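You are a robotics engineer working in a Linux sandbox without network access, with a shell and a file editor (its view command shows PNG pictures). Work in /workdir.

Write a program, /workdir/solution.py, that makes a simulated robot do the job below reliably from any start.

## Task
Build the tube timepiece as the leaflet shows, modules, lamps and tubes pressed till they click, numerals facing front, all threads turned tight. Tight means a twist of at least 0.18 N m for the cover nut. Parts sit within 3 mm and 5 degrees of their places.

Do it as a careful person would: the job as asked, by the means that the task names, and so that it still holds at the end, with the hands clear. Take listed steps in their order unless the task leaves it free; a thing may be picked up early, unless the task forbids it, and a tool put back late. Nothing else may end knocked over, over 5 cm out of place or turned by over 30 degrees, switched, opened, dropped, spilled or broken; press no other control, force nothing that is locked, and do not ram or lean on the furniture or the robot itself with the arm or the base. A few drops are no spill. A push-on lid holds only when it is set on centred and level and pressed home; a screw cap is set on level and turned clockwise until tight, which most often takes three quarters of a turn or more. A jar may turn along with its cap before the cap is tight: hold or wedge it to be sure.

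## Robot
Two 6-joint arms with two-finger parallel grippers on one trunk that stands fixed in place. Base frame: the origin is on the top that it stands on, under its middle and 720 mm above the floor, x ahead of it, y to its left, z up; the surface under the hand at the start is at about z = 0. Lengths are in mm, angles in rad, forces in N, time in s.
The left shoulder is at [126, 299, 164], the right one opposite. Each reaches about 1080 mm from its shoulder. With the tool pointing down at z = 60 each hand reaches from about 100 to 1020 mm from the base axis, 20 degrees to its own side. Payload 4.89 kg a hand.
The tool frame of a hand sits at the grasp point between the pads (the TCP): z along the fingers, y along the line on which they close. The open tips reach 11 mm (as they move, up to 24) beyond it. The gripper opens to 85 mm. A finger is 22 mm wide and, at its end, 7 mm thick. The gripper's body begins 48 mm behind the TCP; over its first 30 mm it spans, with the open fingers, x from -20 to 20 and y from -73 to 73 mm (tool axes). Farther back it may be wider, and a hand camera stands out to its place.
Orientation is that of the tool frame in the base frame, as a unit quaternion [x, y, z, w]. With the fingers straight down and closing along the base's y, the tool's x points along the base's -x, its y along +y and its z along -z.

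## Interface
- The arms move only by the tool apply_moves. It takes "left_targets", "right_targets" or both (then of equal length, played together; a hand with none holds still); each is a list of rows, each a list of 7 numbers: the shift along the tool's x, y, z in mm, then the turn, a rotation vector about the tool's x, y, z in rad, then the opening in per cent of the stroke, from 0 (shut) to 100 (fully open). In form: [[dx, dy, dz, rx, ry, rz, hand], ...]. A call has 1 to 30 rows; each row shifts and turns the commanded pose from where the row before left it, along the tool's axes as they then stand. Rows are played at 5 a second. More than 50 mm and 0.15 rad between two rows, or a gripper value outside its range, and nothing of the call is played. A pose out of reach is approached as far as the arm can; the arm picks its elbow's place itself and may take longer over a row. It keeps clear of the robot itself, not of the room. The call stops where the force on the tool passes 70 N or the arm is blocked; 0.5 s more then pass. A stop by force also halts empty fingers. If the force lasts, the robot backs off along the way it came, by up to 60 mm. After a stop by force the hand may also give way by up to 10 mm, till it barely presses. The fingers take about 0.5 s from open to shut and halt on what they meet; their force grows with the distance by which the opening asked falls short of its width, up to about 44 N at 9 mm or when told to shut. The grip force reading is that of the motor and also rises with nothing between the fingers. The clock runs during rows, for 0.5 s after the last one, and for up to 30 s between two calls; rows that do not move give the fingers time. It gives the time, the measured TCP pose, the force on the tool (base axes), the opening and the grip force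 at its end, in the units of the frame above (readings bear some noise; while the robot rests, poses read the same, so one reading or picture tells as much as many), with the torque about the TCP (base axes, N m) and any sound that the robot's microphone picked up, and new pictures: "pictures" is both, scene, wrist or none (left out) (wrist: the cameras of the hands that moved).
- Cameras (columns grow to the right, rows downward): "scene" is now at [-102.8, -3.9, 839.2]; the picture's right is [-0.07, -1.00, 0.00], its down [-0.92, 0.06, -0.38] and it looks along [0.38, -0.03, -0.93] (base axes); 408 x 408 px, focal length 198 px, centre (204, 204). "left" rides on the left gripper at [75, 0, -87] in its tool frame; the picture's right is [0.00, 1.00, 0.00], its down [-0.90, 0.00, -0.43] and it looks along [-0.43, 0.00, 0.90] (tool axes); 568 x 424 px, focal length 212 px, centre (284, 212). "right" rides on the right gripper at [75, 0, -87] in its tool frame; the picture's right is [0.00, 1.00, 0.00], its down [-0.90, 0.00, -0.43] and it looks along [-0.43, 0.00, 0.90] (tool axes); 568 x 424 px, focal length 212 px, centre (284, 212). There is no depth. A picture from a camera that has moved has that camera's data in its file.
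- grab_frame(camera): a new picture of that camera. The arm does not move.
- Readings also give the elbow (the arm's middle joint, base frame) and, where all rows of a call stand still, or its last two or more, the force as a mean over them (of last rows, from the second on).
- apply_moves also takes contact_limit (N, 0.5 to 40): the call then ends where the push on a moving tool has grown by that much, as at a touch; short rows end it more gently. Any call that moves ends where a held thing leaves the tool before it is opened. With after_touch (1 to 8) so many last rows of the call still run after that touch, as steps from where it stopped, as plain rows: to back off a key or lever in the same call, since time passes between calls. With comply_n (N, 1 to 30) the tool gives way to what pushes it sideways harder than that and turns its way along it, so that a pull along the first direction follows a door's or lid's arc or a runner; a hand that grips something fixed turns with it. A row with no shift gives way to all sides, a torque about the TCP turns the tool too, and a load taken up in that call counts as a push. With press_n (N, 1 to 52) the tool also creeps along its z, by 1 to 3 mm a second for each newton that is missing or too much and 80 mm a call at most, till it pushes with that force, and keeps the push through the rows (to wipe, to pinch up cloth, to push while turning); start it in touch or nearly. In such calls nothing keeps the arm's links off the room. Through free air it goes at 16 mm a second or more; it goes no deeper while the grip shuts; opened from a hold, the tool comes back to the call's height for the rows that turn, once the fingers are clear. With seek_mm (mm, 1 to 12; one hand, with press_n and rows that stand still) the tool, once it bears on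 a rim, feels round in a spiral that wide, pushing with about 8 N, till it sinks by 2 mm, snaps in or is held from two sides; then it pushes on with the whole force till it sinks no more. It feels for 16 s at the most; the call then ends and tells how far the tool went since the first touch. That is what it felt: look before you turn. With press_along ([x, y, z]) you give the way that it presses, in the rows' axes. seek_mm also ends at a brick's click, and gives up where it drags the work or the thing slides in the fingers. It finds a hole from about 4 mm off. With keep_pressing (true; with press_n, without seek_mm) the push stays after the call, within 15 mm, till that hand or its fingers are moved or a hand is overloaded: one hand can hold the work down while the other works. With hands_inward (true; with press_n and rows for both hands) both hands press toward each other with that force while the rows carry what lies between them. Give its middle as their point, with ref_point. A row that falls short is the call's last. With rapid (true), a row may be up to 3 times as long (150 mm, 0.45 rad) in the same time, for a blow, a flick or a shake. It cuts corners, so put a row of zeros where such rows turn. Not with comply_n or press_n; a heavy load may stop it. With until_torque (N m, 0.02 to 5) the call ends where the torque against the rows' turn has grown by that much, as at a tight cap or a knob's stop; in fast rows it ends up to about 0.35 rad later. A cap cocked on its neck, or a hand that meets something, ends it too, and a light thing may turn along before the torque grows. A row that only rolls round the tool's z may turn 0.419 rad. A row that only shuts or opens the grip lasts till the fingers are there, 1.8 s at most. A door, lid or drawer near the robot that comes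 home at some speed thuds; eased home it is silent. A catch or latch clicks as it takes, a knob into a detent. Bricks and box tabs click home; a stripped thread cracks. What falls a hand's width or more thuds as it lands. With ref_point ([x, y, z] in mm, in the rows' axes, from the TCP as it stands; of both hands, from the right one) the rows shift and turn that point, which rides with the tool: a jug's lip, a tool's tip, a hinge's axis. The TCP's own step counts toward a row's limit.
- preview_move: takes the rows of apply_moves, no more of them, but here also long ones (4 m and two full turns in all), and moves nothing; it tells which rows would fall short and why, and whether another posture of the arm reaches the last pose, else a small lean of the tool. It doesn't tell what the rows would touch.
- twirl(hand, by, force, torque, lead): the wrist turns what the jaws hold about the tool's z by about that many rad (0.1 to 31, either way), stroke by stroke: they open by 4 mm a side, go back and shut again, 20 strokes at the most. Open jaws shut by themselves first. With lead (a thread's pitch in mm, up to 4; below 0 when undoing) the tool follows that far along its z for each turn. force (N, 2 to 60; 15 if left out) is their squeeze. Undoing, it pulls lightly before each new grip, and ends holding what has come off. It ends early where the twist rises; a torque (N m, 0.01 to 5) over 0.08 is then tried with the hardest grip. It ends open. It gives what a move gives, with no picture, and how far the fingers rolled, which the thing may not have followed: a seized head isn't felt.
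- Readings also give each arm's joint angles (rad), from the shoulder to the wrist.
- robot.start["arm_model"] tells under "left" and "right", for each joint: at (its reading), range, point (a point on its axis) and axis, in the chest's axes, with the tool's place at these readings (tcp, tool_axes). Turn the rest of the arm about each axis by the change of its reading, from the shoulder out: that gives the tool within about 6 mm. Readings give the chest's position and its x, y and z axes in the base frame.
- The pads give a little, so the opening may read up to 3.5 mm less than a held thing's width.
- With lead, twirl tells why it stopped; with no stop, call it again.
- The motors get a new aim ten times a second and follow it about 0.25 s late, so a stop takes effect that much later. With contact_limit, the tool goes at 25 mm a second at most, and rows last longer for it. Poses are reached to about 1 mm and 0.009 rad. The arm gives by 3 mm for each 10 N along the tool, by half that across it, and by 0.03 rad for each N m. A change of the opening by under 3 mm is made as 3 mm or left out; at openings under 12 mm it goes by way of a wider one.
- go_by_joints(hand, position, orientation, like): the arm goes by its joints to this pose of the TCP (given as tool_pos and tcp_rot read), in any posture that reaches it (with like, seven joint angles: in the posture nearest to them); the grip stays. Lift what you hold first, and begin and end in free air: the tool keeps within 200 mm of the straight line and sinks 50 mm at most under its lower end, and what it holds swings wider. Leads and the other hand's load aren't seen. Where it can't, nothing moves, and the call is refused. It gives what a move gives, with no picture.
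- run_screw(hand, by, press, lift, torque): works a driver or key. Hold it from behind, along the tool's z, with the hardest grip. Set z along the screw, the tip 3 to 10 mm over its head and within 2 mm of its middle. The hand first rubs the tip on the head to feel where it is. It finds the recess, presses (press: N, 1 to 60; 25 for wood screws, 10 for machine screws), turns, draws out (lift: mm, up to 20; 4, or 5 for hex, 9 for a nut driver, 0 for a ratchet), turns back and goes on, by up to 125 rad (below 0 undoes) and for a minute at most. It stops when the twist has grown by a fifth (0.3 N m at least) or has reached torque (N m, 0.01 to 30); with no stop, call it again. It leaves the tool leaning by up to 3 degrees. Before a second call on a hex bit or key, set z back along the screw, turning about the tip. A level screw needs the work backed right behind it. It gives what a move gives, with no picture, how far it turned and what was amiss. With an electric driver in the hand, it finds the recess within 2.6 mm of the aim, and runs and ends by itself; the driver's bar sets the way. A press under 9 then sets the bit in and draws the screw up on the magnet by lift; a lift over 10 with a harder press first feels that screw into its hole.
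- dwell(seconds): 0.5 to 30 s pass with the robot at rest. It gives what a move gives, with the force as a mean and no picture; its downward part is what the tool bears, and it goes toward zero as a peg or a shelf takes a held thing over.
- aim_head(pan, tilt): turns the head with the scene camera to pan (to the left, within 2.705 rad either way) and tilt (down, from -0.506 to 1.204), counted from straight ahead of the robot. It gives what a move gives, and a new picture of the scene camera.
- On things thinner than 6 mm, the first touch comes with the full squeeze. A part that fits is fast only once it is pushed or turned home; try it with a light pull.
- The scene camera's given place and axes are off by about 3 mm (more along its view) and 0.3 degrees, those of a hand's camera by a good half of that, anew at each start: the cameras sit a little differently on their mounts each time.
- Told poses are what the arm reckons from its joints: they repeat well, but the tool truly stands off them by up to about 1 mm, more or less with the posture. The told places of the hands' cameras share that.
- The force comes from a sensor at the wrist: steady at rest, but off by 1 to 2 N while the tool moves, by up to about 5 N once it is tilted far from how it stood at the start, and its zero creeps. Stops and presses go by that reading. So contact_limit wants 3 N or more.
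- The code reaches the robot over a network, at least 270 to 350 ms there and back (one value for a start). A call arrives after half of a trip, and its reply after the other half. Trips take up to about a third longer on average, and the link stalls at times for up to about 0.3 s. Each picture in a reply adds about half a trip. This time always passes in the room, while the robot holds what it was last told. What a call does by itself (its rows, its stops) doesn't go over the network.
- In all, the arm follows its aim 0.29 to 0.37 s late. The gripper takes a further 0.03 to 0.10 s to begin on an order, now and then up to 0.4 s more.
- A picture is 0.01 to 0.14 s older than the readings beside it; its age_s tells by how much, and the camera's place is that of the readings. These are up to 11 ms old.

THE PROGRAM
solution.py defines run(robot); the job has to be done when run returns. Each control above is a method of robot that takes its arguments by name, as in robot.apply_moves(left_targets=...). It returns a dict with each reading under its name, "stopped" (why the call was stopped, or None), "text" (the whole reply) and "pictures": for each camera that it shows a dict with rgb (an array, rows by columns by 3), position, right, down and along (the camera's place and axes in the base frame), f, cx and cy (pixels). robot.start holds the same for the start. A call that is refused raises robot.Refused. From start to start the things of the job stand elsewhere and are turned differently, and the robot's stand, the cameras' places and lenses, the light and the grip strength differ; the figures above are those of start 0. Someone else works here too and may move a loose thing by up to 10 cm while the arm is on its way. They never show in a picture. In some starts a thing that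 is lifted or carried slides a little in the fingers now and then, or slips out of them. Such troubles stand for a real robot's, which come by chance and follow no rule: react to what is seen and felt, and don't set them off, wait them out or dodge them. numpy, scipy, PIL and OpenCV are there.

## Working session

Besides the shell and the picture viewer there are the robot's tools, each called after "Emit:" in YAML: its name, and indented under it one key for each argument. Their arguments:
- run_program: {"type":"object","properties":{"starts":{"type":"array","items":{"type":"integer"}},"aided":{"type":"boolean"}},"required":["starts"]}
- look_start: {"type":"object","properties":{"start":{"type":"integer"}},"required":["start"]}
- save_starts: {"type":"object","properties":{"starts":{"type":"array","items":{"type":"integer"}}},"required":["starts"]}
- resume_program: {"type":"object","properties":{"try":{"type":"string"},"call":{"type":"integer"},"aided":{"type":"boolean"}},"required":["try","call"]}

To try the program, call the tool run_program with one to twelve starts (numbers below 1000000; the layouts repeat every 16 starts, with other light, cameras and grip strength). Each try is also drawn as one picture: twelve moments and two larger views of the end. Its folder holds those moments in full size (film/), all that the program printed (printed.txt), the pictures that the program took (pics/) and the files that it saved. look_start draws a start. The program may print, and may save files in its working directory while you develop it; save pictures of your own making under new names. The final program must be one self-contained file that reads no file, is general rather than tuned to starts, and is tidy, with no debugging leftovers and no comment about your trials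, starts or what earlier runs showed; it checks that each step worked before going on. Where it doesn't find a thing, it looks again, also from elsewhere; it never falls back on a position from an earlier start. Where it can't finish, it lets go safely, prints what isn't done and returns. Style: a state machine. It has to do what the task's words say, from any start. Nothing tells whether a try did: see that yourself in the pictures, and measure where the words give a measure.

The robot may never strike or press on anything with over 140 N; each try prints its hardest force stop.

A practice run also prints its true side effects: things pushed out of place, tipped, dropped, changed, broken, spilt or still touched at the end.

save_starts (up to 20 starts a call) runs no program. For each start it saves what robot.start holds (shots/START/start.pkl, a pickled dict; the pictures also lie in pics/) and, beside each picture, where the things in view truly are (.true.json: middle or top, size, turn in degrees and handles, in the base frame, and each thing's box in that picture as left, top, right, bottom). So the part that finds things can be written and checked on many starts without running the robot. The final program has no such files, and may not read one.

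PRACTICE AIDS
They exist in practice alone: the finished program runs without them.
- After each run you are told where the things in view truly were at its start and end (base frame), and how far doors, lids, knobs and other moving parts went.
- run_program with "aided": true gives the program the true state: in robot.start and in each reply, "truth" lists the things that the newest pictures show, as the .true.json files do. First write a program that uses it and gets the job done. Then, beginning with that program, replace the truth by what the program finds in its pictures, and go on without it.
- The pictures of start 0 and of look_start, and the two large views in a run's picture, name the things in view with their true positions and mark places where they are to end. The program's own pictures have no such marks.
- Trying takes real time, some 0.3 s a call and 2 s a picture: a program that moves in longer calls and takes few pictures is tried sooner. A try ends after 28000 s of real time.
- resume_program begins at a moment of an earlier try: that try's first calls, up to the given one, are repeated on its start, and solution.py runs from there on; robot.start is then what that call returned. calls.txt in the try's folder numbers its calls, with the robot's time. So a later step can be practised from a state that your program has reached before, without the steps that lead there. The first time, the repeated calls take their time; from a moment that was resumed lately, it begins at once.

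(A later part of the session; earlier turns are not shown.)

```bash
cd /workdir && cat src/g_find.py src/h_grasp.py
```

```text
# ---------------------------------------------------------------- finding things in pictures

def find_mat(views):
    """The bench, from where the blue mat lies in pictures of the scene camera, or None."""
    step = 4
    xs, ys = np.arange(60, 620, step), np.arange(-SHOULDER[1] - 20 - MAT_LENGTH, 1300, step)
    points, evidence = lattice(xs, ys, [0]), 0
    for view in views:
        seen = view.look_up(view.clear, points) > 0.99
        blueness = view.look_up(view.tones[..., 1] - view.tones[..., 0], points)
        bare = np.median(blueness[seen & (points[:, 0] < 200) & (np.abs(points[:, 1]) < 500)])
        evidence = evidence + seen * (2 * within(blueness - bare, (0.12, 0.42), 0.06) - 1)
    evidence = np.clip(evidence, -1, 1).reshape(len(xs), len(ys)).astype(np.float32)
    mat = np.ones((MAT_DEPTH // step, MAT_LENGTH // step), np.float32)
    _, best, _, (column, row) = cv2.minMaxLoc(cv2.matchTemplate(evidence, mat, cv2.TM_CCORR))
    return Bench(float(xs[row] + MAT_DEPTH), float(ys[column] + MAT_LENGTH)) if best > 0.1 * mat.size else None


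def visible_edges(view, kind, frame, others=()):
    edges = kind.edges(carry(inverse(frame), view.eye))
    return edges[view.shows(carry(frame, edges[:, :3]), [*kind.at(frame), *others])]


def fit(views, kind, frame, spreads, others=(), reaches=(3.0, 2.0, 1.25), pivot=None):
    """Refines a thing's pose from its edges, and tells what share of them was found in place.

    Spreads are along and about the pivot's axes; the pivot is upright in the thing's middle unless given.
    """
    pivot = pose(carry(frame, kind.middle)) if pivot is None else pivot
    local = inverse(pivot) @ frame
    sights = [(view, visible_edges(view, kind, frame, others),
               lambda params, base=inverse(view.frame) @ pivot: base @ nudge(params) @ local) for view in views]
    if sum(len(edges) for _, edges, _ in sights) < 12:
        return frame, 0.0
    params, share, _ = register([sight for sight in sights if len(sight[1])], spreads, reaches)
    return pivot @ nudge(params) @ local, share


class Search:
    """Looks for things by their colours in one view, leaving aside what the known things explain."""

    def __init__(self, view, bench, known):
        self.view, self.bench, self.known = view, bench, known
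        solids, self.explained = solids_of(known), np.zeros(view.clear.shape, np.float32)
        for colour in {solid.colour for solid in solids} - {'any', 'metal'}:
            near = view.covered([solid for solid in solids if solid.colour == colour], 3)
            self.explained = np.maximum(self.explained, near * (view.paint(colour) > 0.1))
        self.layers = {}

    def layer(self, colour, corner, size):
        """A window of the evidence for a colour: 1 for it, 0 against it, a half where the picture does not tell."""
        if colour not in self.layers:
            layer = np.where(self.view.clear, self.view.paint(colour) * (1 - self.explained / 2), 0.5)
            self.layers[colour] = layer.astype(np.float32)
        move = np.float32([[1, 0, -corner[0]], [0, 1, -corner[1]]])
        return cv2.warpAffine(self.layers[colour], move, tuple(size), flags=cv2.INTER_NEAREST, borderValue=0.5)

    def sketch(self, kind, frame, margin):
        """The thing drawn into a window of the picture: the window's corner and a mask for each colour."""
        relative, side = inverse(self.view.frame) @ frame, np.sign(carry(inverse(frame), self.view.eye)[2])
        pixels = np.clip(self.view.pixels(carry(relative, kind.corners)), -60, np.add(self.view.clear.shape[::-1], 60))
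        corner = pixels.min(0).astype(int) - margin
        labels = np.zeros((pixels.max(0).astype(int) + margin + 1 - corner)[::-1], np.uint8)
        colours = list(dict.fromkeys(solid.colour for solid in kind.solids))
        for solid in sorted(kind.solids, key=lambda solid: side * solid.frame[2, 3]):
            fill(labels, self.view.pixels(carry(relative, solid.corners())) - corner, 1 + colours.index(solid.colour))
            for x, radius in solid.bores:
                fill(labels, self.view.pixels(carry(relative, DRUM[:16] * (radius, radius, 2) + (x, 0, 2))) - corner, 0)
        return corner, {colour: labels == 1 + index for index, colour in enumerate(colours)}

    def compare(self, kind, frame, reach):
        """Shifts a pose by up to reach mm to where its colours agree best. Returns the agreement and the pose."""
        middle = carry(frame, kind.middle)
        scale = self.view.scale(middle)
        reach, total = int(reach * scale) + 1, 0
        corner, masks = self.sketch(kind, frame, 0)
        for colour in masks.keys() - {'any'}:
            layer = self.layer(colour, corner - reach, np.add(masks[colour].shape[::-1], 2 * reach))
            gain = 2 * layer - 1 if colour == kind.key else layer - max(layer.mean(), 0.3)
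            total = total + cv2.matchTemplate(gain, masks[colour].astype(np.float32), cv2.TM_CCORR)
        _, best, _, shift = cv2.minMaxLoc(total)
        moved = self.view.ground(self.view.project(middle) + shift - reach, middle[2])
        return best / scale ** 2, shifted(frame, moved - middle)

    def overlap(self, kind, frame):
        """How fully the key colour fills its place and keeps to it, from 0 to 1."""
        rim = int(5 * self.view.scale(carry(frame, kind.middle))) + 2
        corner, masks = self.sketch(kind, frame, rim)
        key = masks[kind.key]
        layer = self.layer(kind.key, corner, key.shape[::-1])
        outside = ndimage.distance_transform_edt(~np.any(list(masks.values()), axis=0))
        told = layer != 0.5
        spill = layer[told & (outside > 1.5) & (outside <= rim)].sum()
        return layer[told & key].sum() / (max((told & key).sum(), 0.6 * key.sum()) + spill + 1e-6)

    def spots(self, kind):
        """Pixels in the middle of patches of the key colour that are about as large as they should be."""
        evidence = self.view.paint(kind.key) * (1 - self.explained)
        labels, count = ndimage.label(cv2.dilate(evidence, np.ones((5, 5), np.uint8)) > 0.5)
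        indices = np.arange(1, count + 1)
        for area, (row, column) in zip(ndimage.sum(evidence, labels, indices),
                                       ndimage.center_of_mass(evidence, labels, indices)):
            point = self.view.ground((column, row), 12)
            if self.bench.holds(point) and 10 < area / self.view.scale(point) ** 2 < 6 * kind.radius ** 2:
                yield np.array([column, row])

    def guesses(self, kind, pixel):
        """For each way in which a thing could rest with its key colour at this pixel, the pose that suits best."""
        grounds = [(None, 0.0, kind.tips)] + [(None, SUNK, (0,))] * (kind in SLOTS)
        grounds += [(thing, thing.frame[2, 3] + TOPS[thing.kind], kind.tips) for thing in self.known if thing.kind in TOPS]
        for thing, height, tips in grounds:
            for tip in tips:
                lying = shifted(kind.lying(tip), height * Z)
                place = self.view.ground(pixel, carry(lying, kind.keynote)[2])
                if thing and np.any(np.abs(carry(inverse(thing.frame), place)[:2]) > thing.kind.corners.max(0)[:2]):
                    continue
                frames = [turn(Z, yaw) @ lying for yaw in range(0, 1 if kind.period == 0 and tip % 180 == 0 else 360, 15)]
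                yield max((self.compare(kind, shifted(frame, place - carry(frame, kind.keynote)), kind.radius / 3)
                           for frame in frames), key=lambda result: result[0])


def find_slab(searches, kind, bench, level=0.0):
    """The likeliest place of a large, flat thing in several views, with its overlap for a merit."""
    step, top = 3, next(solid for solid in kind.solids if solid.colour == kind.key)
    height = top.frame[2, 3] + top.half[2] + level
    xs, ys = np.arange(-60, bench.far + 30, step), np.arange(bench.left - MAT_LENGTH - 150, bench.left + 140, step)
    points, sums, counts = lattice(xs, ys, [height]), 0, 0.1
    for search in searches:
        weight = search.view.look_up(search.view.clear, points) * bench.holds(points, 10)
        sums = sums + weight * (search.view.look_up(search.view.paint(kind.key) * (1 - search.explained), points) - 0.3)
        counts = counts + weight
    evidence, best = (sums / counts).reshape(len(xs), len(ys)).astype(np.float32), []
    span = np.arange(-50, 51) * step
    for yaw in range(0, 180, 3):
        beyond = (np.abs(carry(turn(Z, -yaw), lattice(span, span, [0]))) - top.half)[:, :2].max(1)
        kernel = np.select([beyond < 0, beyond < 12], [1, -1]).reshape(len(span), -1).astype(np.float32)
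        _, value, _, (column, row) = cv2.minMaxLoc(cv2.filter2D(evidence, -1, kernel, borderType=cv2.BORDER_CONSTANT))
        best.append((value, xs[row], ys[column], yaw))
    _, x, y, yaw = max(best)
    frames = [upright(x, y, level, yaw + flip) for flip in range(0, kind.period, 180)]
    frame = max(frames, key=lambda frame: sum(search.compare(kind, frame, 4)[0] for search in searches))
    return Thing(kind, frame, max(search.overlap(kind, frame) for search in searches))


LEVEL, SURE, TALLEST = (3, 3, 0.7, 0, 0, 1), 0.45, 75.0


def home_in(views, kind, frame, spreads, others=(), pivot=None):
    """Fits a pose in a wide and then in a narrow stage."""
    frame, _ = fit(views, kind, frame, spreads, others, (8, 6, 4), pivot)
    return fit(views, kind, frame, spreads, others, pivot=pivot)


def find_plinth(view, bench, frame, others=()):
    """The plinth's pose in a view: near the given pose if it fits there, else wherever its colours show."""
    found, share = home_in([view], PLINTH, frame, LEVEL, others)
    if share < 0.5:
        rough = find_slab([Search(view, bench, [])], PLINTH, bench).frame
        found, share = max([(found, share), home_in([view], PLINTH, rough, LEVEL, others)], key=lambda fit: fit[1])
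    if share < 0.3:
        raise Trouble('the plinth does not show')
    return found


def sight_of(view, thing, solids):
    """How much a view has to say about a thing: little if it is far off, nothing if it is hidden."""
    points = carry(thing.frame, thing.kind.middle + (thing.kind.corners - thing.kind.middle) / 2)
    seen = view.shows(points[points[:, 2] >= np.median(points[:, 2])], solids).mean()
    return min(view.scale(thing.middle), 1.3) ** 2 * max(2 * seen - 1, 0)


def judge(searches, kind, frame, solids, free=False):
    """Refines a rough pose in the views that show it best, and gives it a merit by its colours and edges."""
    weights = np.array([sight_of(search.view, Thing(kind, frame), solids) for search in searches])
    chosen = [index for index in np.argsort(-weights)[:3] if weights[index] > 0.2 * weights.max()]
    if not chosen:
        return Thing(kind, frame)
    standing = kind.period == 0 and abs(frame[2, 2]) > 0.99
    spreads = (3, 3, 2 * free, 8 * free, 8 * free, 0 if standing else 8)
    frame, share = home_in([searches[index].view for index in chosen], kind, frame, spreads, solids)
    overlap = np.average([searches[index].overlap(kind, frame) for index in chosen], weights=weights[chosen])
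    return Thing(kind, frame, (overlap + share) / 2)


def find_parts(views, bench, known, kind, near=None, within_mm=np.inf):
    """The parts of a kind that the views show besides the known things, the surest first."""
    searches, solids, found, tried = [Search(view, bench, known) for view in views], solids_of(known), [], []
    spots = [(search, pixel, search.view.ground(pixel, kind.keynote[2])) for search in searches
             for pixel in search.spots(kind)]
    for search, pixel, place in sorted(spots, key=lambda spot: -spot[0].view.scale(spot[2])):
        if near is not None and np.linalg.norm((place - near)[:2]) > within_mm:
            continue
        if any(np.linalg.norm(search.view.project(thing.middle) - pixel) < kind.radius * search.view.scale(place)
               for thing in found) or sum(np.linalg.norm(place - other) < 12 for other in tried) > 1:
            continue
        tried.append(place)
        guesses = sorted(search.guesses(kind, pixel), key=lambda guess: -guess[0])
        things = [judge(searches, kind, frame, solids) for value, frame in guesses[:5] if value > 0.4 * guesses[0][0]]
        best = max(things, key=lambda thing: thing.merit + 0.06 * (lean_of(thing.frame) < 1), default=None)
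        if DEBUG and things: print('     ',kind.name,place.round(),' '.join('%.2f(z%.0f t%.0f y%.0f)'%(t.merit,t.frame[2,3],lean_of(t.frame),yaw_of(t.frame)) for t in things))
        if best and best.merit > SURE and all(np.linalg.norm(best.middle - thing.middle) > 10 for thing in found):
            found.append(best)
    return sorted(found, key=lambda thing: -thing.merit)


def read_mark(view, frame, solids):
    """A tube's pose turned so that its white mark is at its front, or None if the view does not show the mark."""
    angles = np.arange(0, 360, 3)
    out = np.column_stack([np.sin(np.radians(angles)), -np.cos(np.radians(angles)), 0 * angles])
    ring = carry(frame, 9.6 * out + 11 * Z)
    rays = view.eye - ring
    facing = (out @ frame[:3, :3].T * rays).sum(1) / np.linalg.norm(rays, axis=1)
    seen = (facing > 0.15) & (facing > 0.4 * facing.max()) & view.shows(ring, solids)
    light = np.mean([view.look_up(view.tones[..., 2], ring + rise * frame[:3, 2]) for rise in (-0.7, 0.7)], axis=0)
    light = ndimage.uniform_filter1d(light, 5, mode='wrap')
    peak = np.where(seen, light - np.maximum(np.roll(light, 8), np.roll(light, -8)), 0)
    if DEBUG: print('      mark %.2f at %d'%(peak.max(),yaw_of(frame)+angles[peak.argmax()]))
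    return frame @ turn(Z, angles[peak.argmax()]) if peak.max() > 0.45 else None
DEBUG=True


# ---------------------------------------------------------------- choosing how to take a part

TILTS = (0, 6, -6, 12, -12, 20, -20, 28, -28, 36, -36, 45, -45, 55, -55, 65, -65)
BITES = lattice(np.arange(2, 12.1, 0.5), np.arange(-8, 8.1))
HOVER, RELEASE, SWEEP, STROKE = 55.0, 9.0, 24, 15


@dataclass
class Grasp:
    """A way to take a part and to set it down: held is the part's pose in the tool's frame."""
    hand: str
    pinch: Pinch
    opening: float
    held: np.ndarray
    seat: np.ndarray
    cost: float


def spun(frame, degrees):
    """A pose turned about the upright through its origin."""
    return pose(frame[:3, 3], (turn(Z, degrees) @ frame)[:3, :3])


def way_out(tool):
    """The direction nearest to upward in which the open fingers slide off a part."""
    way = Z - tool[2, 1] * tool[:3, 1]
    return way / np.linalg.norm(way)


def holds(thing):
    """The ways in which the fingers can close on a thing as it lies: cost, pinch and its pose in the tool's frame."""
    ground = carry(thing.frame, thing.kind.corners)[:, 2].min() if lean_of(thing.frame) > 5 else -99
    for pinch, flip, tilt in itertools.product(thing.kind.pinches, (90, 270), TILTS):
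        local = pose(pinch.point) @ turn(Z, pinch.azimuth + flip) @ DOWN @ turn(Y, tilt)
        tool = thing.frame @ local
        lean = lean_of(tool @ DOWN)
        if abs(tool[2, 1]) > (0.1 if thing.kind.period == 0 else 0.3) or lean > 50:
            continue
        depth, side = BITES.T
        quality = np.minimum(depth, 11 - np.abs(side)) + 0.05 * (depth - np.abs(side))
        for frame, floor in ((local, pinch.floor), (tool, ground + 1.3)):
            dip = 11 * abs(frame[2, 0]) + (pinch.width / 2 + 12) * abs(frame[2, 1])
            quality[frame[2, 3] + depth * frame[2, 2] + side * frame[2, 0] - dip < floor - 0.11] = 0
        best = np.argmax(quality)
        if quality[best] >= 2:
            local = local @ pose((side[best], 0, depth[best] - tip_reach(pinch.width)))
            yield pinch.cost + lean + abs(tilt) + 10 * max(3.5 - quality[best], 0), pinch, inverse(local)


def shortage(planner, tools, opening, wanted):
    """The cost of lacking room at these poses; infinite where one of them is not free."""
    cost = 0
    for tool, least in zip(tools, wanted):
        own, things = planner.room(tool, opening)
        if own < 0 or things < least:
            return np.inf
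        cost = max(cost, 1.5 * max(14 - own, 0) + 5 * max(least + 3 - things, 0) * (least > 1))
    return cost


def picking_cost(planner, tool, pinch):
    """The cost of coming down on a part and the opening to do it with."""
    tools = [shifted(tool, height * way_out(tool)) for height in (0, 5, 14, 30, HOVER)]
    return min((shortage(planner, tools, pinch.width + spare, (0.6, 2, 2.5, 3, 5)) + cost, pinch.width + spare)
               for spare, cost in ((13, 0), (8, 8)))


def stroke(planner, tool, opening, limit=300):
    """How far the tool can turn clockwise from here."""
    return next((angle - STROKE for angle in range(STROKE, limit + 1, STROKE)
                 if min(planner.room(spun(tool, -angle), opening)) < 1.5
                 or joints_for(planner.hand, spun(tool, -angle))[5] * joints_for(planner.hand, tool)[5] < 0
                 and abs(joints_for(planner.hand, spun(tool, -angle))[5]) > 2.7), limit)


def setting_cost(planner, kind, tool, pinch, plinth):
    """The cost of setting a part down with the tool at this pose: on the plinth if one is given."""
    opening = pinch.width + RELEASE
    tools = [shifted(tool, height * Z) for height in (0, 10, 30, HOVER)]
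    if plinth is None:
        return shortage(planner, tools, opening, (0.5, 3, 5, 5))
    if kind is TUBE:
        tools += [spun(tool, SWEEP), spun(tool, -SWEEP)]
    cost = shortage(planner, tools, opening, (0.5, 1.5, 3, 5, 0, 0))
    if kind is NUT and cost < np.inf:
        angle = stroke(planner, tool, opening)
        cost += 6000 / angle if angle >= 90 else np.inf
    return cost + np.linalg.norm((carry(tool, CAMERA) - plinth[:3, 3])[:2]) / 20


def best_grasp(planners, thing, seats, plinth, active, shunned=lambda grasp: False):
    """The cheapest way to bring a thing to one of the seats, or None."""
    best, settings = None, {}
    for cost, pinch, held in sorted(holds(thing), key=lambda hold: hold[0]):
        if best and cost >= best.cost - 12:
            break
        for hand, planner in planners.items():
            pick_cost, opening = picking_cost(planner, thing.frame @ inverse(held), pinch)
            if pick_cost == np.inf:
                continue
            for seat in seats:
                tool = seat @ inverse(held)
                if thing.kind is NUT and plinth is not None and lean_of(tool @ DOWN) > 1:
                    continue
                key = (hand, *(np.round(tool[:3].ravel(), 2) + 0))
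                if key not in settings:
                    settings[key] = setting_cost(planner, thing.kind, tool, pinch, plinth)
                grasp = Grasp(hand, pinch, opening, held, seat, cost + pick_cost + settings[key] + 6 * (hand != active))
                if grasp.cost < (best.cost if best else np.inf) and not shunned(grasp):
                    best = grasp
    return best


def turned_seats(kind, seat, keyed=True):
    """A seat at each of the turns at which a part may sit in it."""
    period = 360 if kind is TUBE and keyed else kind.period or 15
    return [spun(seat, angle) for angle in range(0, 360, period if keyed else 30)]
```

```bash
cd /workdir && cat src/i_chart.py src/j_cell.py dev/x_dbg.py mk.sh; git add -A src dev mk.sh >/dev/null 2>&1; git commit -qm "first pipeline" ; ls runs | tail -5
```

```text
class Chart:
    """What is known of the bench and of the things on it."""

    def __init__(self, bench):
        self.bench, self.things, self.floor = bench, [], TALLEST
        self.load = self.held = None

    def all_of(self, kind):
        return [thing for thing in self.things if thing.kind is kind]

    def loose(self, *kinds):
        return [thing for thing in self.apart_from() if thing.kind in kinds and not thing.seated]

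    def apart_from(self, *things):
        return [thing for thing in self.things if thing not in things and thing is not self.load]

    @property
    def plinth(self):
        return self.all_of(PLINTH)[0]

    def searches(self, views, *without):
        return [Search(view, self.bench, self.apart_from(*without)) for view in views]

    def judge(self, views, thing, free=False):
        return judge(self.searches(views, thing), thing.kind, thing.frame, solids_of(self.apart_from(thing)), free)

    def measure_plinth(self, view, in_the_way=()):
        """Brings the plinth, with all that sits on it, to where a view shows it."""
        plinth = self.plinth
        solids = [*solids_of(self.apart_from(plinth), glass=True), *in_the_way]
        frame = find_plinth(view, self.bench, upright(*plinth.frame[:2, 3], 0, yaw_of(plinth.frame)), solids)
        change = frame @ inverse(plinth.frame)
        for thing in self.things:
            if thing.seated or thing is plinth:
                thing.frame = change @ thing.frame

    def find_slab(self, views, kind, levels=(0,)):
        searches = self.searches(views)
        found = [self.judge(views, find_slab(searches, kind, self.bench, level)) for level in levels]
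        return [thing for thing in sorted(found, key=lambda thing: -thing.merit)[:1] if thing.merit > SURE]

    def find_tube_holder(self, views):
        """The holder, turned so that the tubes in it stand at their end."""
        def tubes_at_end(frame):
            return sum(self.judge(views, Thing(TUBE, frame @ pose(slot))).merit for slot in SLOTS[TUBE][:2])

        return [Thing(TUBE_HOLDER, max(holder.frame, spun(holder.frame, 180), key=tubes_at_end))
                for holder in self.find_slab(views, TUBE_HOLDER)]

    def find(self, views, kind, near=None, within_mm=np.inf):
        """Things of a kind that the views show and that are not on the chart."""
        if kind is COVER:
            return self.find_slab(views, COVER, (REST_TOP, 0))
        if kind is TUBE:
            slots = [holder.frame @ pose(slot) for holder in self.all_of(TUBE_HOLDER) for slot in SLOTS[TUBE]]
            tubes = [self.judge(views, Thing(TUBE, slot)) for slot in slots
                     if all(distance(slot, tube.frame) > 20 for tube in self.all_of(TUBE))]
            return [tube for tube in tubes if tube.merit > 0.4]
        return find_parts(views, self.bench, self.apart_from(), kind, near, within_mm)

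    def revise(self, views):
        """Forgets the loose parts that the views show to be gone, and notes the missing things that they show."""
        for thing in self.loose(*KIT):
            if max(sight_of(view, thing, solids_of(self.apart_from(thing))) for view in views) > 0.5:
                if self.judge(views, thing).merit < 0.28:
                    print(f'the {thing.kind.name} is no longer where it was')
                    self.things.remove(thing)
        if not self.all_of(TUBE_HOLDER):
            self.things += self.find_tube_holder(views)
        for kind in (COVER, TUBE, *MODULES, NUT, LAMP, SPACER):
            missing = KIT[kind] - len(self.all_of(kind))
            for thing in self.find(views, kind)[:missing] if missing else ():
                self.note(thing)

    def note(self, thing):
        """Puts a part on the chart, and with it what it rests in."""
        self.things.append(thing)
        if thing.kind is COVER and thing.frame[2, 3] > REST_TOP / 2 and not self.all_of(COVER_REST):
            self.things.append(Thing(COVER_REST, shifted(thing.frame, -REST_TOP * Z)))
        if thing.kind in MODULES and abs(thing.frame[2, 3] - SUNK) < 1 and not self.all_of(MODULE_HOLDER):
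            self.things.append(Thing(MODULE_HOLDER, thing.frame @ inverse(pose(SLOTS[thing.kind][0]))))


# ---------------------------------------------------------------- the robot at its bench

NEAR, WIDE = 170.0, 330.0


@dataclass
class Shot:
    """A picture of a hand's camera, with how the robot stood."""
    hand: str
    picture: dict
    blockers: list


class Cell:
    """The robot, with what it has learnt of its cameras and of the bench."""

    def __init__(self, robot):
        self.robot, self.chart, self.lenses = robot, None, {}
        self.arms = {hand: Arm(robot, hand) for hand in HANDS}
        self.arm, self.parked = self.arms[HANDS[0]], set()

    @property
    def joints(self):
        return {hand: arm.joints for hand, arm in self.arms.items()}

    def planner(self, hand, *without):
        other = PARKED if self.parked else self.arms[HANDS[hand == 'right']].joints
        solids = solids_of(self.chart.apart_from(*without), glass=True)
        return Planner(hand, other, self.chart.bench, solids, self.chart.floor)

    def travel(self, arm, tool):
        load = carry(self.chart.held, self.chart.load.kind.points) if self.chart.load else None
        planner = self.planner(arm.hand)
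        escape = planner.escape(arm.aim, arm.opening, load)
        path = planner.route([arm.aim, *escape][-1], tool, arm.opening, load)
        if path is None:
            raise Trouble(f'no free way for the {arm.hand} arm')
        arm.follow(escape + path)

    def park(self, hand):
        if hand not in self.parked:
            self.travel(self.arms[hand], forward(hand, PARKED)[0])
            self.parked.add(hand)

    def go(self, hand, tool):
        """Takes this hand to a pose through free air, with the other arm parked."""
        self.park(HANDS[hand == 'right'])
        self.arm = self.arms[hand]
        self.parked.discard(hand)
        self.travel(self.arm, on_grid(tool))
        self.arm.settle(on_grid(tool))

    def overview(self, pan):
        picture = self.robot.aim_head(pan=pan, tilt=1.15)['pictures']['scene']
        return View(picture, camera_pose(picture), robot_solids(self.joints))

    def shoot(self):
        arm = self.arm
        picture = self.robot.grab_frame(camera=arm.hand)['pictures'][arm.hand]
        fingers = [solid.moved(arm.aim) for solid in hand_solids(arm.gap)]
        return Shot(arm.hand, picture, robot_solids(self.joints, arm.hand) + fingers)

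    def view(self, shot):
        mount, zoom = self.lenses.get(shot.hand, (np.eye(4), 1.0))
        view = View(shot.picture, camera_pose(shot.picture) @ mount, shot.blockers, zoom)
        view.balance(self.chart.bench, solids_of(self.chart.things, glass=True))
        return view

    def vantages(self, hands, target, reach, slant, dislike):
        """Free poses from which a hand's camera sees the target, the most fitting first."""
        options = []
        for hand, azimuth, lean, stretch in itertools.product(hands, range(0, 360, 15), (0, 12, -12, 24, -20, 36),
                                                              (1, 1.2, 1.5)):
            aside = np.clip(slant + lean, 12, 27)
            tool = turn(Z, azimuth) @ DOWN @ turn(Y, aside - slant - lean)
            ray = reach * stretch * carry(turn(Y, -aside), Z)
            tool = shifted(tool, target - carry(tool, CAMERA + ray))
            q = joints_for(hand, tool)
            if q is not None:
                effort = 5 * np.abs(q - self.arms[hand].joints).max() + 15 * (hand in self.parked)
                options.append((abs(lean) + 60 * (stretch - 1) + effort + dislike(carry(tool, CAMERA)), hand, tool))
        planners = {hand: self.planner(hand) for hand in hands}
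        for _, hand, tool in sorted(options, key=lambda option: option[0]):
            own, things = planners[hand].room(tool, self.arms[hand].opening)
            if own > 10 and things > 18 and planners[hand].sees(tool, target):
                yield hand, tool

    def look_at(self, target, reach=NEAR, slant=20, earlier=(), side=None, hands=HANDS):
        """A picture of the target, or None. It is taken slant degrees from overhead, from a given side if
        there is one, and else from another direction than the earlier cameras."""
        def dislike(eye):
            way = (eye - target) / np.linalg.norm(eye - target)
            if side is not None:
                return abs(wrap(np.degrees(np.arctan2(way[1], way[0])) - side))
            return sum(3 * max(40 - np.degrees(np.arccos(min(way @ (other - target) / np.linalg.norm(other - target), 1))), 0)
                       for other in earlier)

        for hand, tool in itertools.islice(self.vantages(hands, np.array(target, float), reach, slant, dislike), 3):
            try:
                self.go(hand, tool)
                return self.shoot()
            except Trouble as trouble:
                print(f'{trouble}; trying another place to look from')
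        return None

    def calibrate(self, hand):
        """Learns how a hand's camera sits on its mount from several pictures of the plinth."""
        plinth, shots = self.chart.plinth, []
        for place, reach, slant in ((0, 300, 10), (-50, NEAR, 30), (50, NEAR, 30), (0, 210, 35)):
            eyes = [shot.picture['position'] for shot in shots]
            shot = self.look_at(carry(plinth.frame, (place, 0, BOARD)), reach, slant, eyes, hands=[hand])
            if shot:
                shots.append(shot)
                self.chart.measure_plinth(self.view(shot))
        if len(shots) < 3:
            raise Trouble(f'the {hand} camera gets no view of the plinth')
        mount, zoom = self.lenses.get(hand, (np.eye(4), 1.0))
        plinth.frame = upright(*plinth.frame[:2, 3], 0, yaw_of(plinth.frame))
        for reaches in ((6, 4, 3), (3, 2, 1.25)):
            sights = [(view, visible_edges(view, PLINTH, plinth.frame),
                       lambda p, camera=view.frame: np.diag([1 + p[9] / 100, 1 + p[9] / 100, 1, 1])
                       @ inverse(camera @ nudge(p)) @ plinth.frame @ upright(p[6], p[7], 0, p[8]))
                      for view in map(self.view, shots)]
            p, share, _ = register(sights, (2, 2, 3.5, 0.25, 0.25, 0.25, 3, 3, 1, 0.3), reaches)
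            mount, zoom = self.lenses[hand] = mount @ nudge(p), zoom * (1 + p[9] / 100)
            plinth.frame = plinth.frame @ upright(p[6], p[7], 0, p[8])
        print(hand, 'lens', mount[:3, 3], np.degrees(Rotation.from_matrix(mount[:3, :3]).as_rotvec()), zoom, share)
        if share < 0.4:
            del self.lenses[hand]
            raise Trouble(f'the pictures of the {hand} camera do not agree')
        return shots


import pickle, time, traceback
np.set_printoptions(precision=2, suppress=True, linewidth=200)
import builtins
_log=open('log.txt','w')
def print(*a,**k): builtins.print(*a,file=_log,flush=True)
def pack(solids): return [(s.frame,s.half,s.radius) for s in solids]
_shoot=Cell.shoot; _count=[0]; _last=[None]
def shoot(self):
    shot=_shoot(self); a=self.arm; c=self.chart
    pickle.dump(dict(hand=shot.hand,pic=shot.picture,blockers=pack(shot.blockers),aim=a.aim,gap=a.gap,lenses=self.lenses,bench=(c.bench.far,c.bench.left),things=[(t.kind.name,t.frame,t.merit,t.seated) for t in c.things],load=c.load and c.things.index(c.load),held=c.held,t=a.reply['time_s']),open('s%03d.pkl'%_count[0],'wb'))
    print('   shot',_count[0],shot.hand,'t',a.reply['time_s'],a.aim[:3,3],'yaw %.0f lean %.0f'%(yaw_of(a.aim@DOWN),lean_of(a.aim@DOWN)),flush=True); _count[0]+=1
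    return shot
Cell.shoot=shoot
def _trace(name):
    f=getattr(Builder,name)
    def g(self):
        t0=time.process_time()
        try: return f(self)
        finally:
            th=self.thing; x=''
            if name in('survey',): x='; '.join('%s %s y%.0f t%.0f m%.2f'%(t.kind.name[:8],t.frame[:3,3].round(),yaw_of(t.frame),lean_of(t.frame),t.merit) for t in self.chart.things)
            if name in('locate','read_tube'): x='%s %s y%.0f t%.0f m%.2f'%(th.kind.name,th.frame[:3,3],yaw_of(th.frame),lean_of(th.frame),th.merit)
            if name=='plan' and self.grasp: G=self.grasp; x='%s seat %s cost %.0f lean %.0f/%.0f open %.0f'%(G.hand,self.seat,G.cost,lean_of(th.frame@inverse(G.held)@DOWN),lean_of(self.place@inverse(G.held)@DOWN),G.opening)
            if name!='choose': print('['+name+']','t',self.arm.reply['time_s'],'call',_calls[0],'cpu %.1f'%(time.process_time()-t0),x)
    g.__name__=name; setattr(Builder,name,g)
for _n in 'prepare survey choose search locate read_tube plan fetch align set_down set_in press_home face_front screw release check recover finish give_up'.split(): _trace(_n)
_calls=[0]
class Spy:
    def __init__(s,r): s.r=r; s.start=r.start; s.Refused=r.Refused
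    def __getattr__(s,n):
        def f(**k):
            _calls[0]+=1; rep=getattr(s.r,n)(**k); t=rep['text']
            if n!='preview_move' and (rep.get('stopped') and 'force on the tool changed' not in rep['stopped'] or 'heard' in t): print('      !',n,_calls[0],rep.get('stopped'),re.findall(r'heard: (.*)',t))
            return rep
        return f
def run(robot):
    try: Builder(Spy(robot)).run()
    except Exception: print(traceback.format_exc()); builtins.print(traceback.format_exc()[-600:])
#!/bin/sh
# usage: mk.sh [experiment.py]  -> solution.py from the library parts and an experiment
cd /workdir && cat src/[a-z]_*.py "$@" > solution.py
034_start21
034_start22
034_start23
035_start16
035_start25bash: git: command not found
```

```bash
cd /workdir && mkdir -p bak && cp -r src bak/src_$(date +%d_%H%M) && grep -v "^      [a-z ]* \[.*(z" runs/035_start16/log.txt | cut -c1-260 | head -70
```

```text
[prepare] t 10.3 call 6 cpu 0.7 
   shot 0 left t 31.5 [169.  74. 233.] yaw -135 lean 2
   shot 1 left t 36.3 [206. 166. 109.] yaw -75 lean 15
   shot 2 left t 41.2 [141.  50. 117.] yaw -15 lean 3
   shot 3 left t 47.0 [190.  56. 119.] yaw 90 lean 8
left lens [-2.18  1.74 -5.39] [ 0.22 -0.15  0.03] 1.000159035175471 0.8285962247776091
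   shot 4 left t 53.5 [250. 358. 235.] yaw -165 lean 2
   shot 5 left t 59.2 [264. 117. 235.] yaw 90 lean 2
   shot 6 right t 83.4 [205.  78. 233.] yaw -30 lean 2
   shot 7 right t 88.4 [223. 151. 121.] yaw -105 lean 3
   shot 8 right t 95.9 [149.  24. 122.] yaw 60 lean 3
   shot 9 right t 100.9 [212.  65. 124.] yaw 135 lean 8
right lens [ 0.   -2.13 -0.31] [-0.15 -0.2   0.21] 1.0011831159449815 0.848334655035686
   shot 10 right t 105.9 [ 264. -143.  235.] yaw 90 lean 2
   shot 11 right t 110.7 [ 271. -405.  235.] yaw 60 lean 2
[survey] t 110.7 call 46 cpu 16.4 plinth [188.  87.   0.] y-124 t0 m0.53; tube hol [331. 348.   0.] y-91 t0 m0.00; cover [373.  41.  12.] y88 t0 m0.76; cover re [373.  41.   0.] y88 t0 m0.00; tube [306. 374.   7.] y-91 t0 m0.50; tube [357. 372.   7.] y-91 t0 m
   shot 12 right t 126.6 [ 256. -480.   74.] yaw 75 lean 1
   shot 13 right t 138.4 [ 260. -476.   74.] yaw 180 lean 1
[locate] t 138.4 call 53 cpu 2.0 supply module [ 256.65 -477.04    0.  ] y91 t0 m0.86
[plan] t 138.4 call 53 cpu 0.0 left seat 0 cost 26 lean 6/6 open 29
   shot 14 left t 170.4 [ 256. -469.   90.] yaw -89 lean 6
      hover 0.8081871137142844 [-1.27  0.26  0.  ] 0.2469379919044748
[fetch] t 179.6 call 66 cpu 1.4 
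   shot 15 left t 185.9 [245. 129. 119.] yaw 56 lean 7
      load 0.71 [-0.59  0.64  0.21] [-0.02 -0.06 -0.11] gap 16.1
      miss 0.60 [187.63  87.45   0.11] -124.07
   shot 16 left t 190.4 [245. 129.  76.] yaw 56 lean 6
      load 0.74 [-0.3  -0.32  0.52] [-0.07 -0.56  0.1 ] gap 16.1
      miss 0.66 [187.53  87.64  -0.2 ] -124.04
   shot 17 left t 193.3 [245. 129.  76.] yaw 56 lean 6
      load 0.80 [-0.11 -0.25 -0.06] [-0.06 -0.47  0.16] gap 16.1
      miss 0.27 [187.52  87.5    0.01] -124.05
[align] t 193.3 call 75 cpu 0.8 
      peck [0. 0. 0.] height 6.4 [-1.5  0.6  5.2] 
      peck [0.9 0.  0. ] height 6.6 [-1.2  0.8  5.3] 
      peck [0.45 0.78 0.  ] height 7.0 [-1.4  0.   5.5] 
      peck [-0.45  0.78  0.  ] height 5.8 [-2.   1.   5.2] 
      peck [-0.9  0.   0. ] height 6.7 [-0.8  1.2  5.7] 
      peck [-0.45 -0.78  0.  ] height 6.3 [-0.4  0.4  3. ] 
      peck [ 0.45 -0.78  0.  ] height 5.8 [-1.2  1.5  5.1] 
      peck [1.8 0.  0. ] height 6.6 [-1.3  0.8  5.1] 
      peck [1.27 1.27 0.  ] height 7.3 [-0.5  0.6  5.4] 
      peck [0.  1.8 0. ] height 6.8 [-1.4  0.9  5. ] 
      peck [-1.27  1.27  0.  ] height 7.3 [-1.9  0.8  5. ] 
      peck [-1.8  0.   0. ] height 6.8 [-1.3  1.7  5.7] 
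      peck [-1.27 -1.27  0.  ] height 6.9 [-0.8  0.4  5.5] 
      peck [-0.  -1.8  0. ] height 6.7 [-0.7  0.6  2.6] 
      peck [ 1.27 -1.27  0.  ] height 6.1 [-1.6  1.9  5.8] 
[set_in] t 296.5 call 148 cpu 0.3 
set_in: the supply module does not go in
[recover] t 300.9 call 150 cpu 0.0 
   shot 18 left t 303.4 [245. 129. 119.] yaw 56 lean 5
      load 0.75 [ 0.14  0.25 -0.97] [0.04 0.06 0.09] gap 16.1
      miss 1.75 [189.09  87.12   0.07] -123.81
   shot 19 left t 307.9 [247. 129.  75.] yaw 57 lean 5
      load 0.79 [-0.24  0.54 -0.16] [-0.01  0.09 -0.35] gap 16.1
      miss 0.44 [188.92  87.21  -0.  ] -123.76
   shot 20 left t 310.8 [247. 129.  75.] yaw 56 lean 5
      load 0.77 [ 0.09  0.32 -0.17] [-0.11  0.08 -0.  ] gap 16.1
      miss 0.26 [188.85  87.37  -0.03] -123.74
[align] t 310.8 call 159 cpu 0.7 
      peck [0. 0. 0.] height 7.5 [-0.4  0.8  3.3] 
      peck [0.9 0.  0. ] height 8.2 [0.  0.5 3. ] 
      peck [0.45 0.78 0.  ] height 8.0 [-0.6  1.1  3.1] 
      peck [-0.45  0.78  0.  ] height 7.5 [-0.8  0.9  5. ] 
      peck [-0.9  0.   0. ] height 7.6 [-0.3  0.9  4.6] 
      peck [-0.45 -0.78  0.  ] height 7.8 [-0.9  1.8  5.7] 
      peck [ 0.45 -0.78  0.  ] height 7.2 [-0.8  1.6  6. ] 
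      peck [1.8 0.  0. ] height 7.9 [-1.1  0.6  5. ] 
      peck [1.27 1.27 0.  ] height 7.8 [-1.   0.3  4.7] 
```

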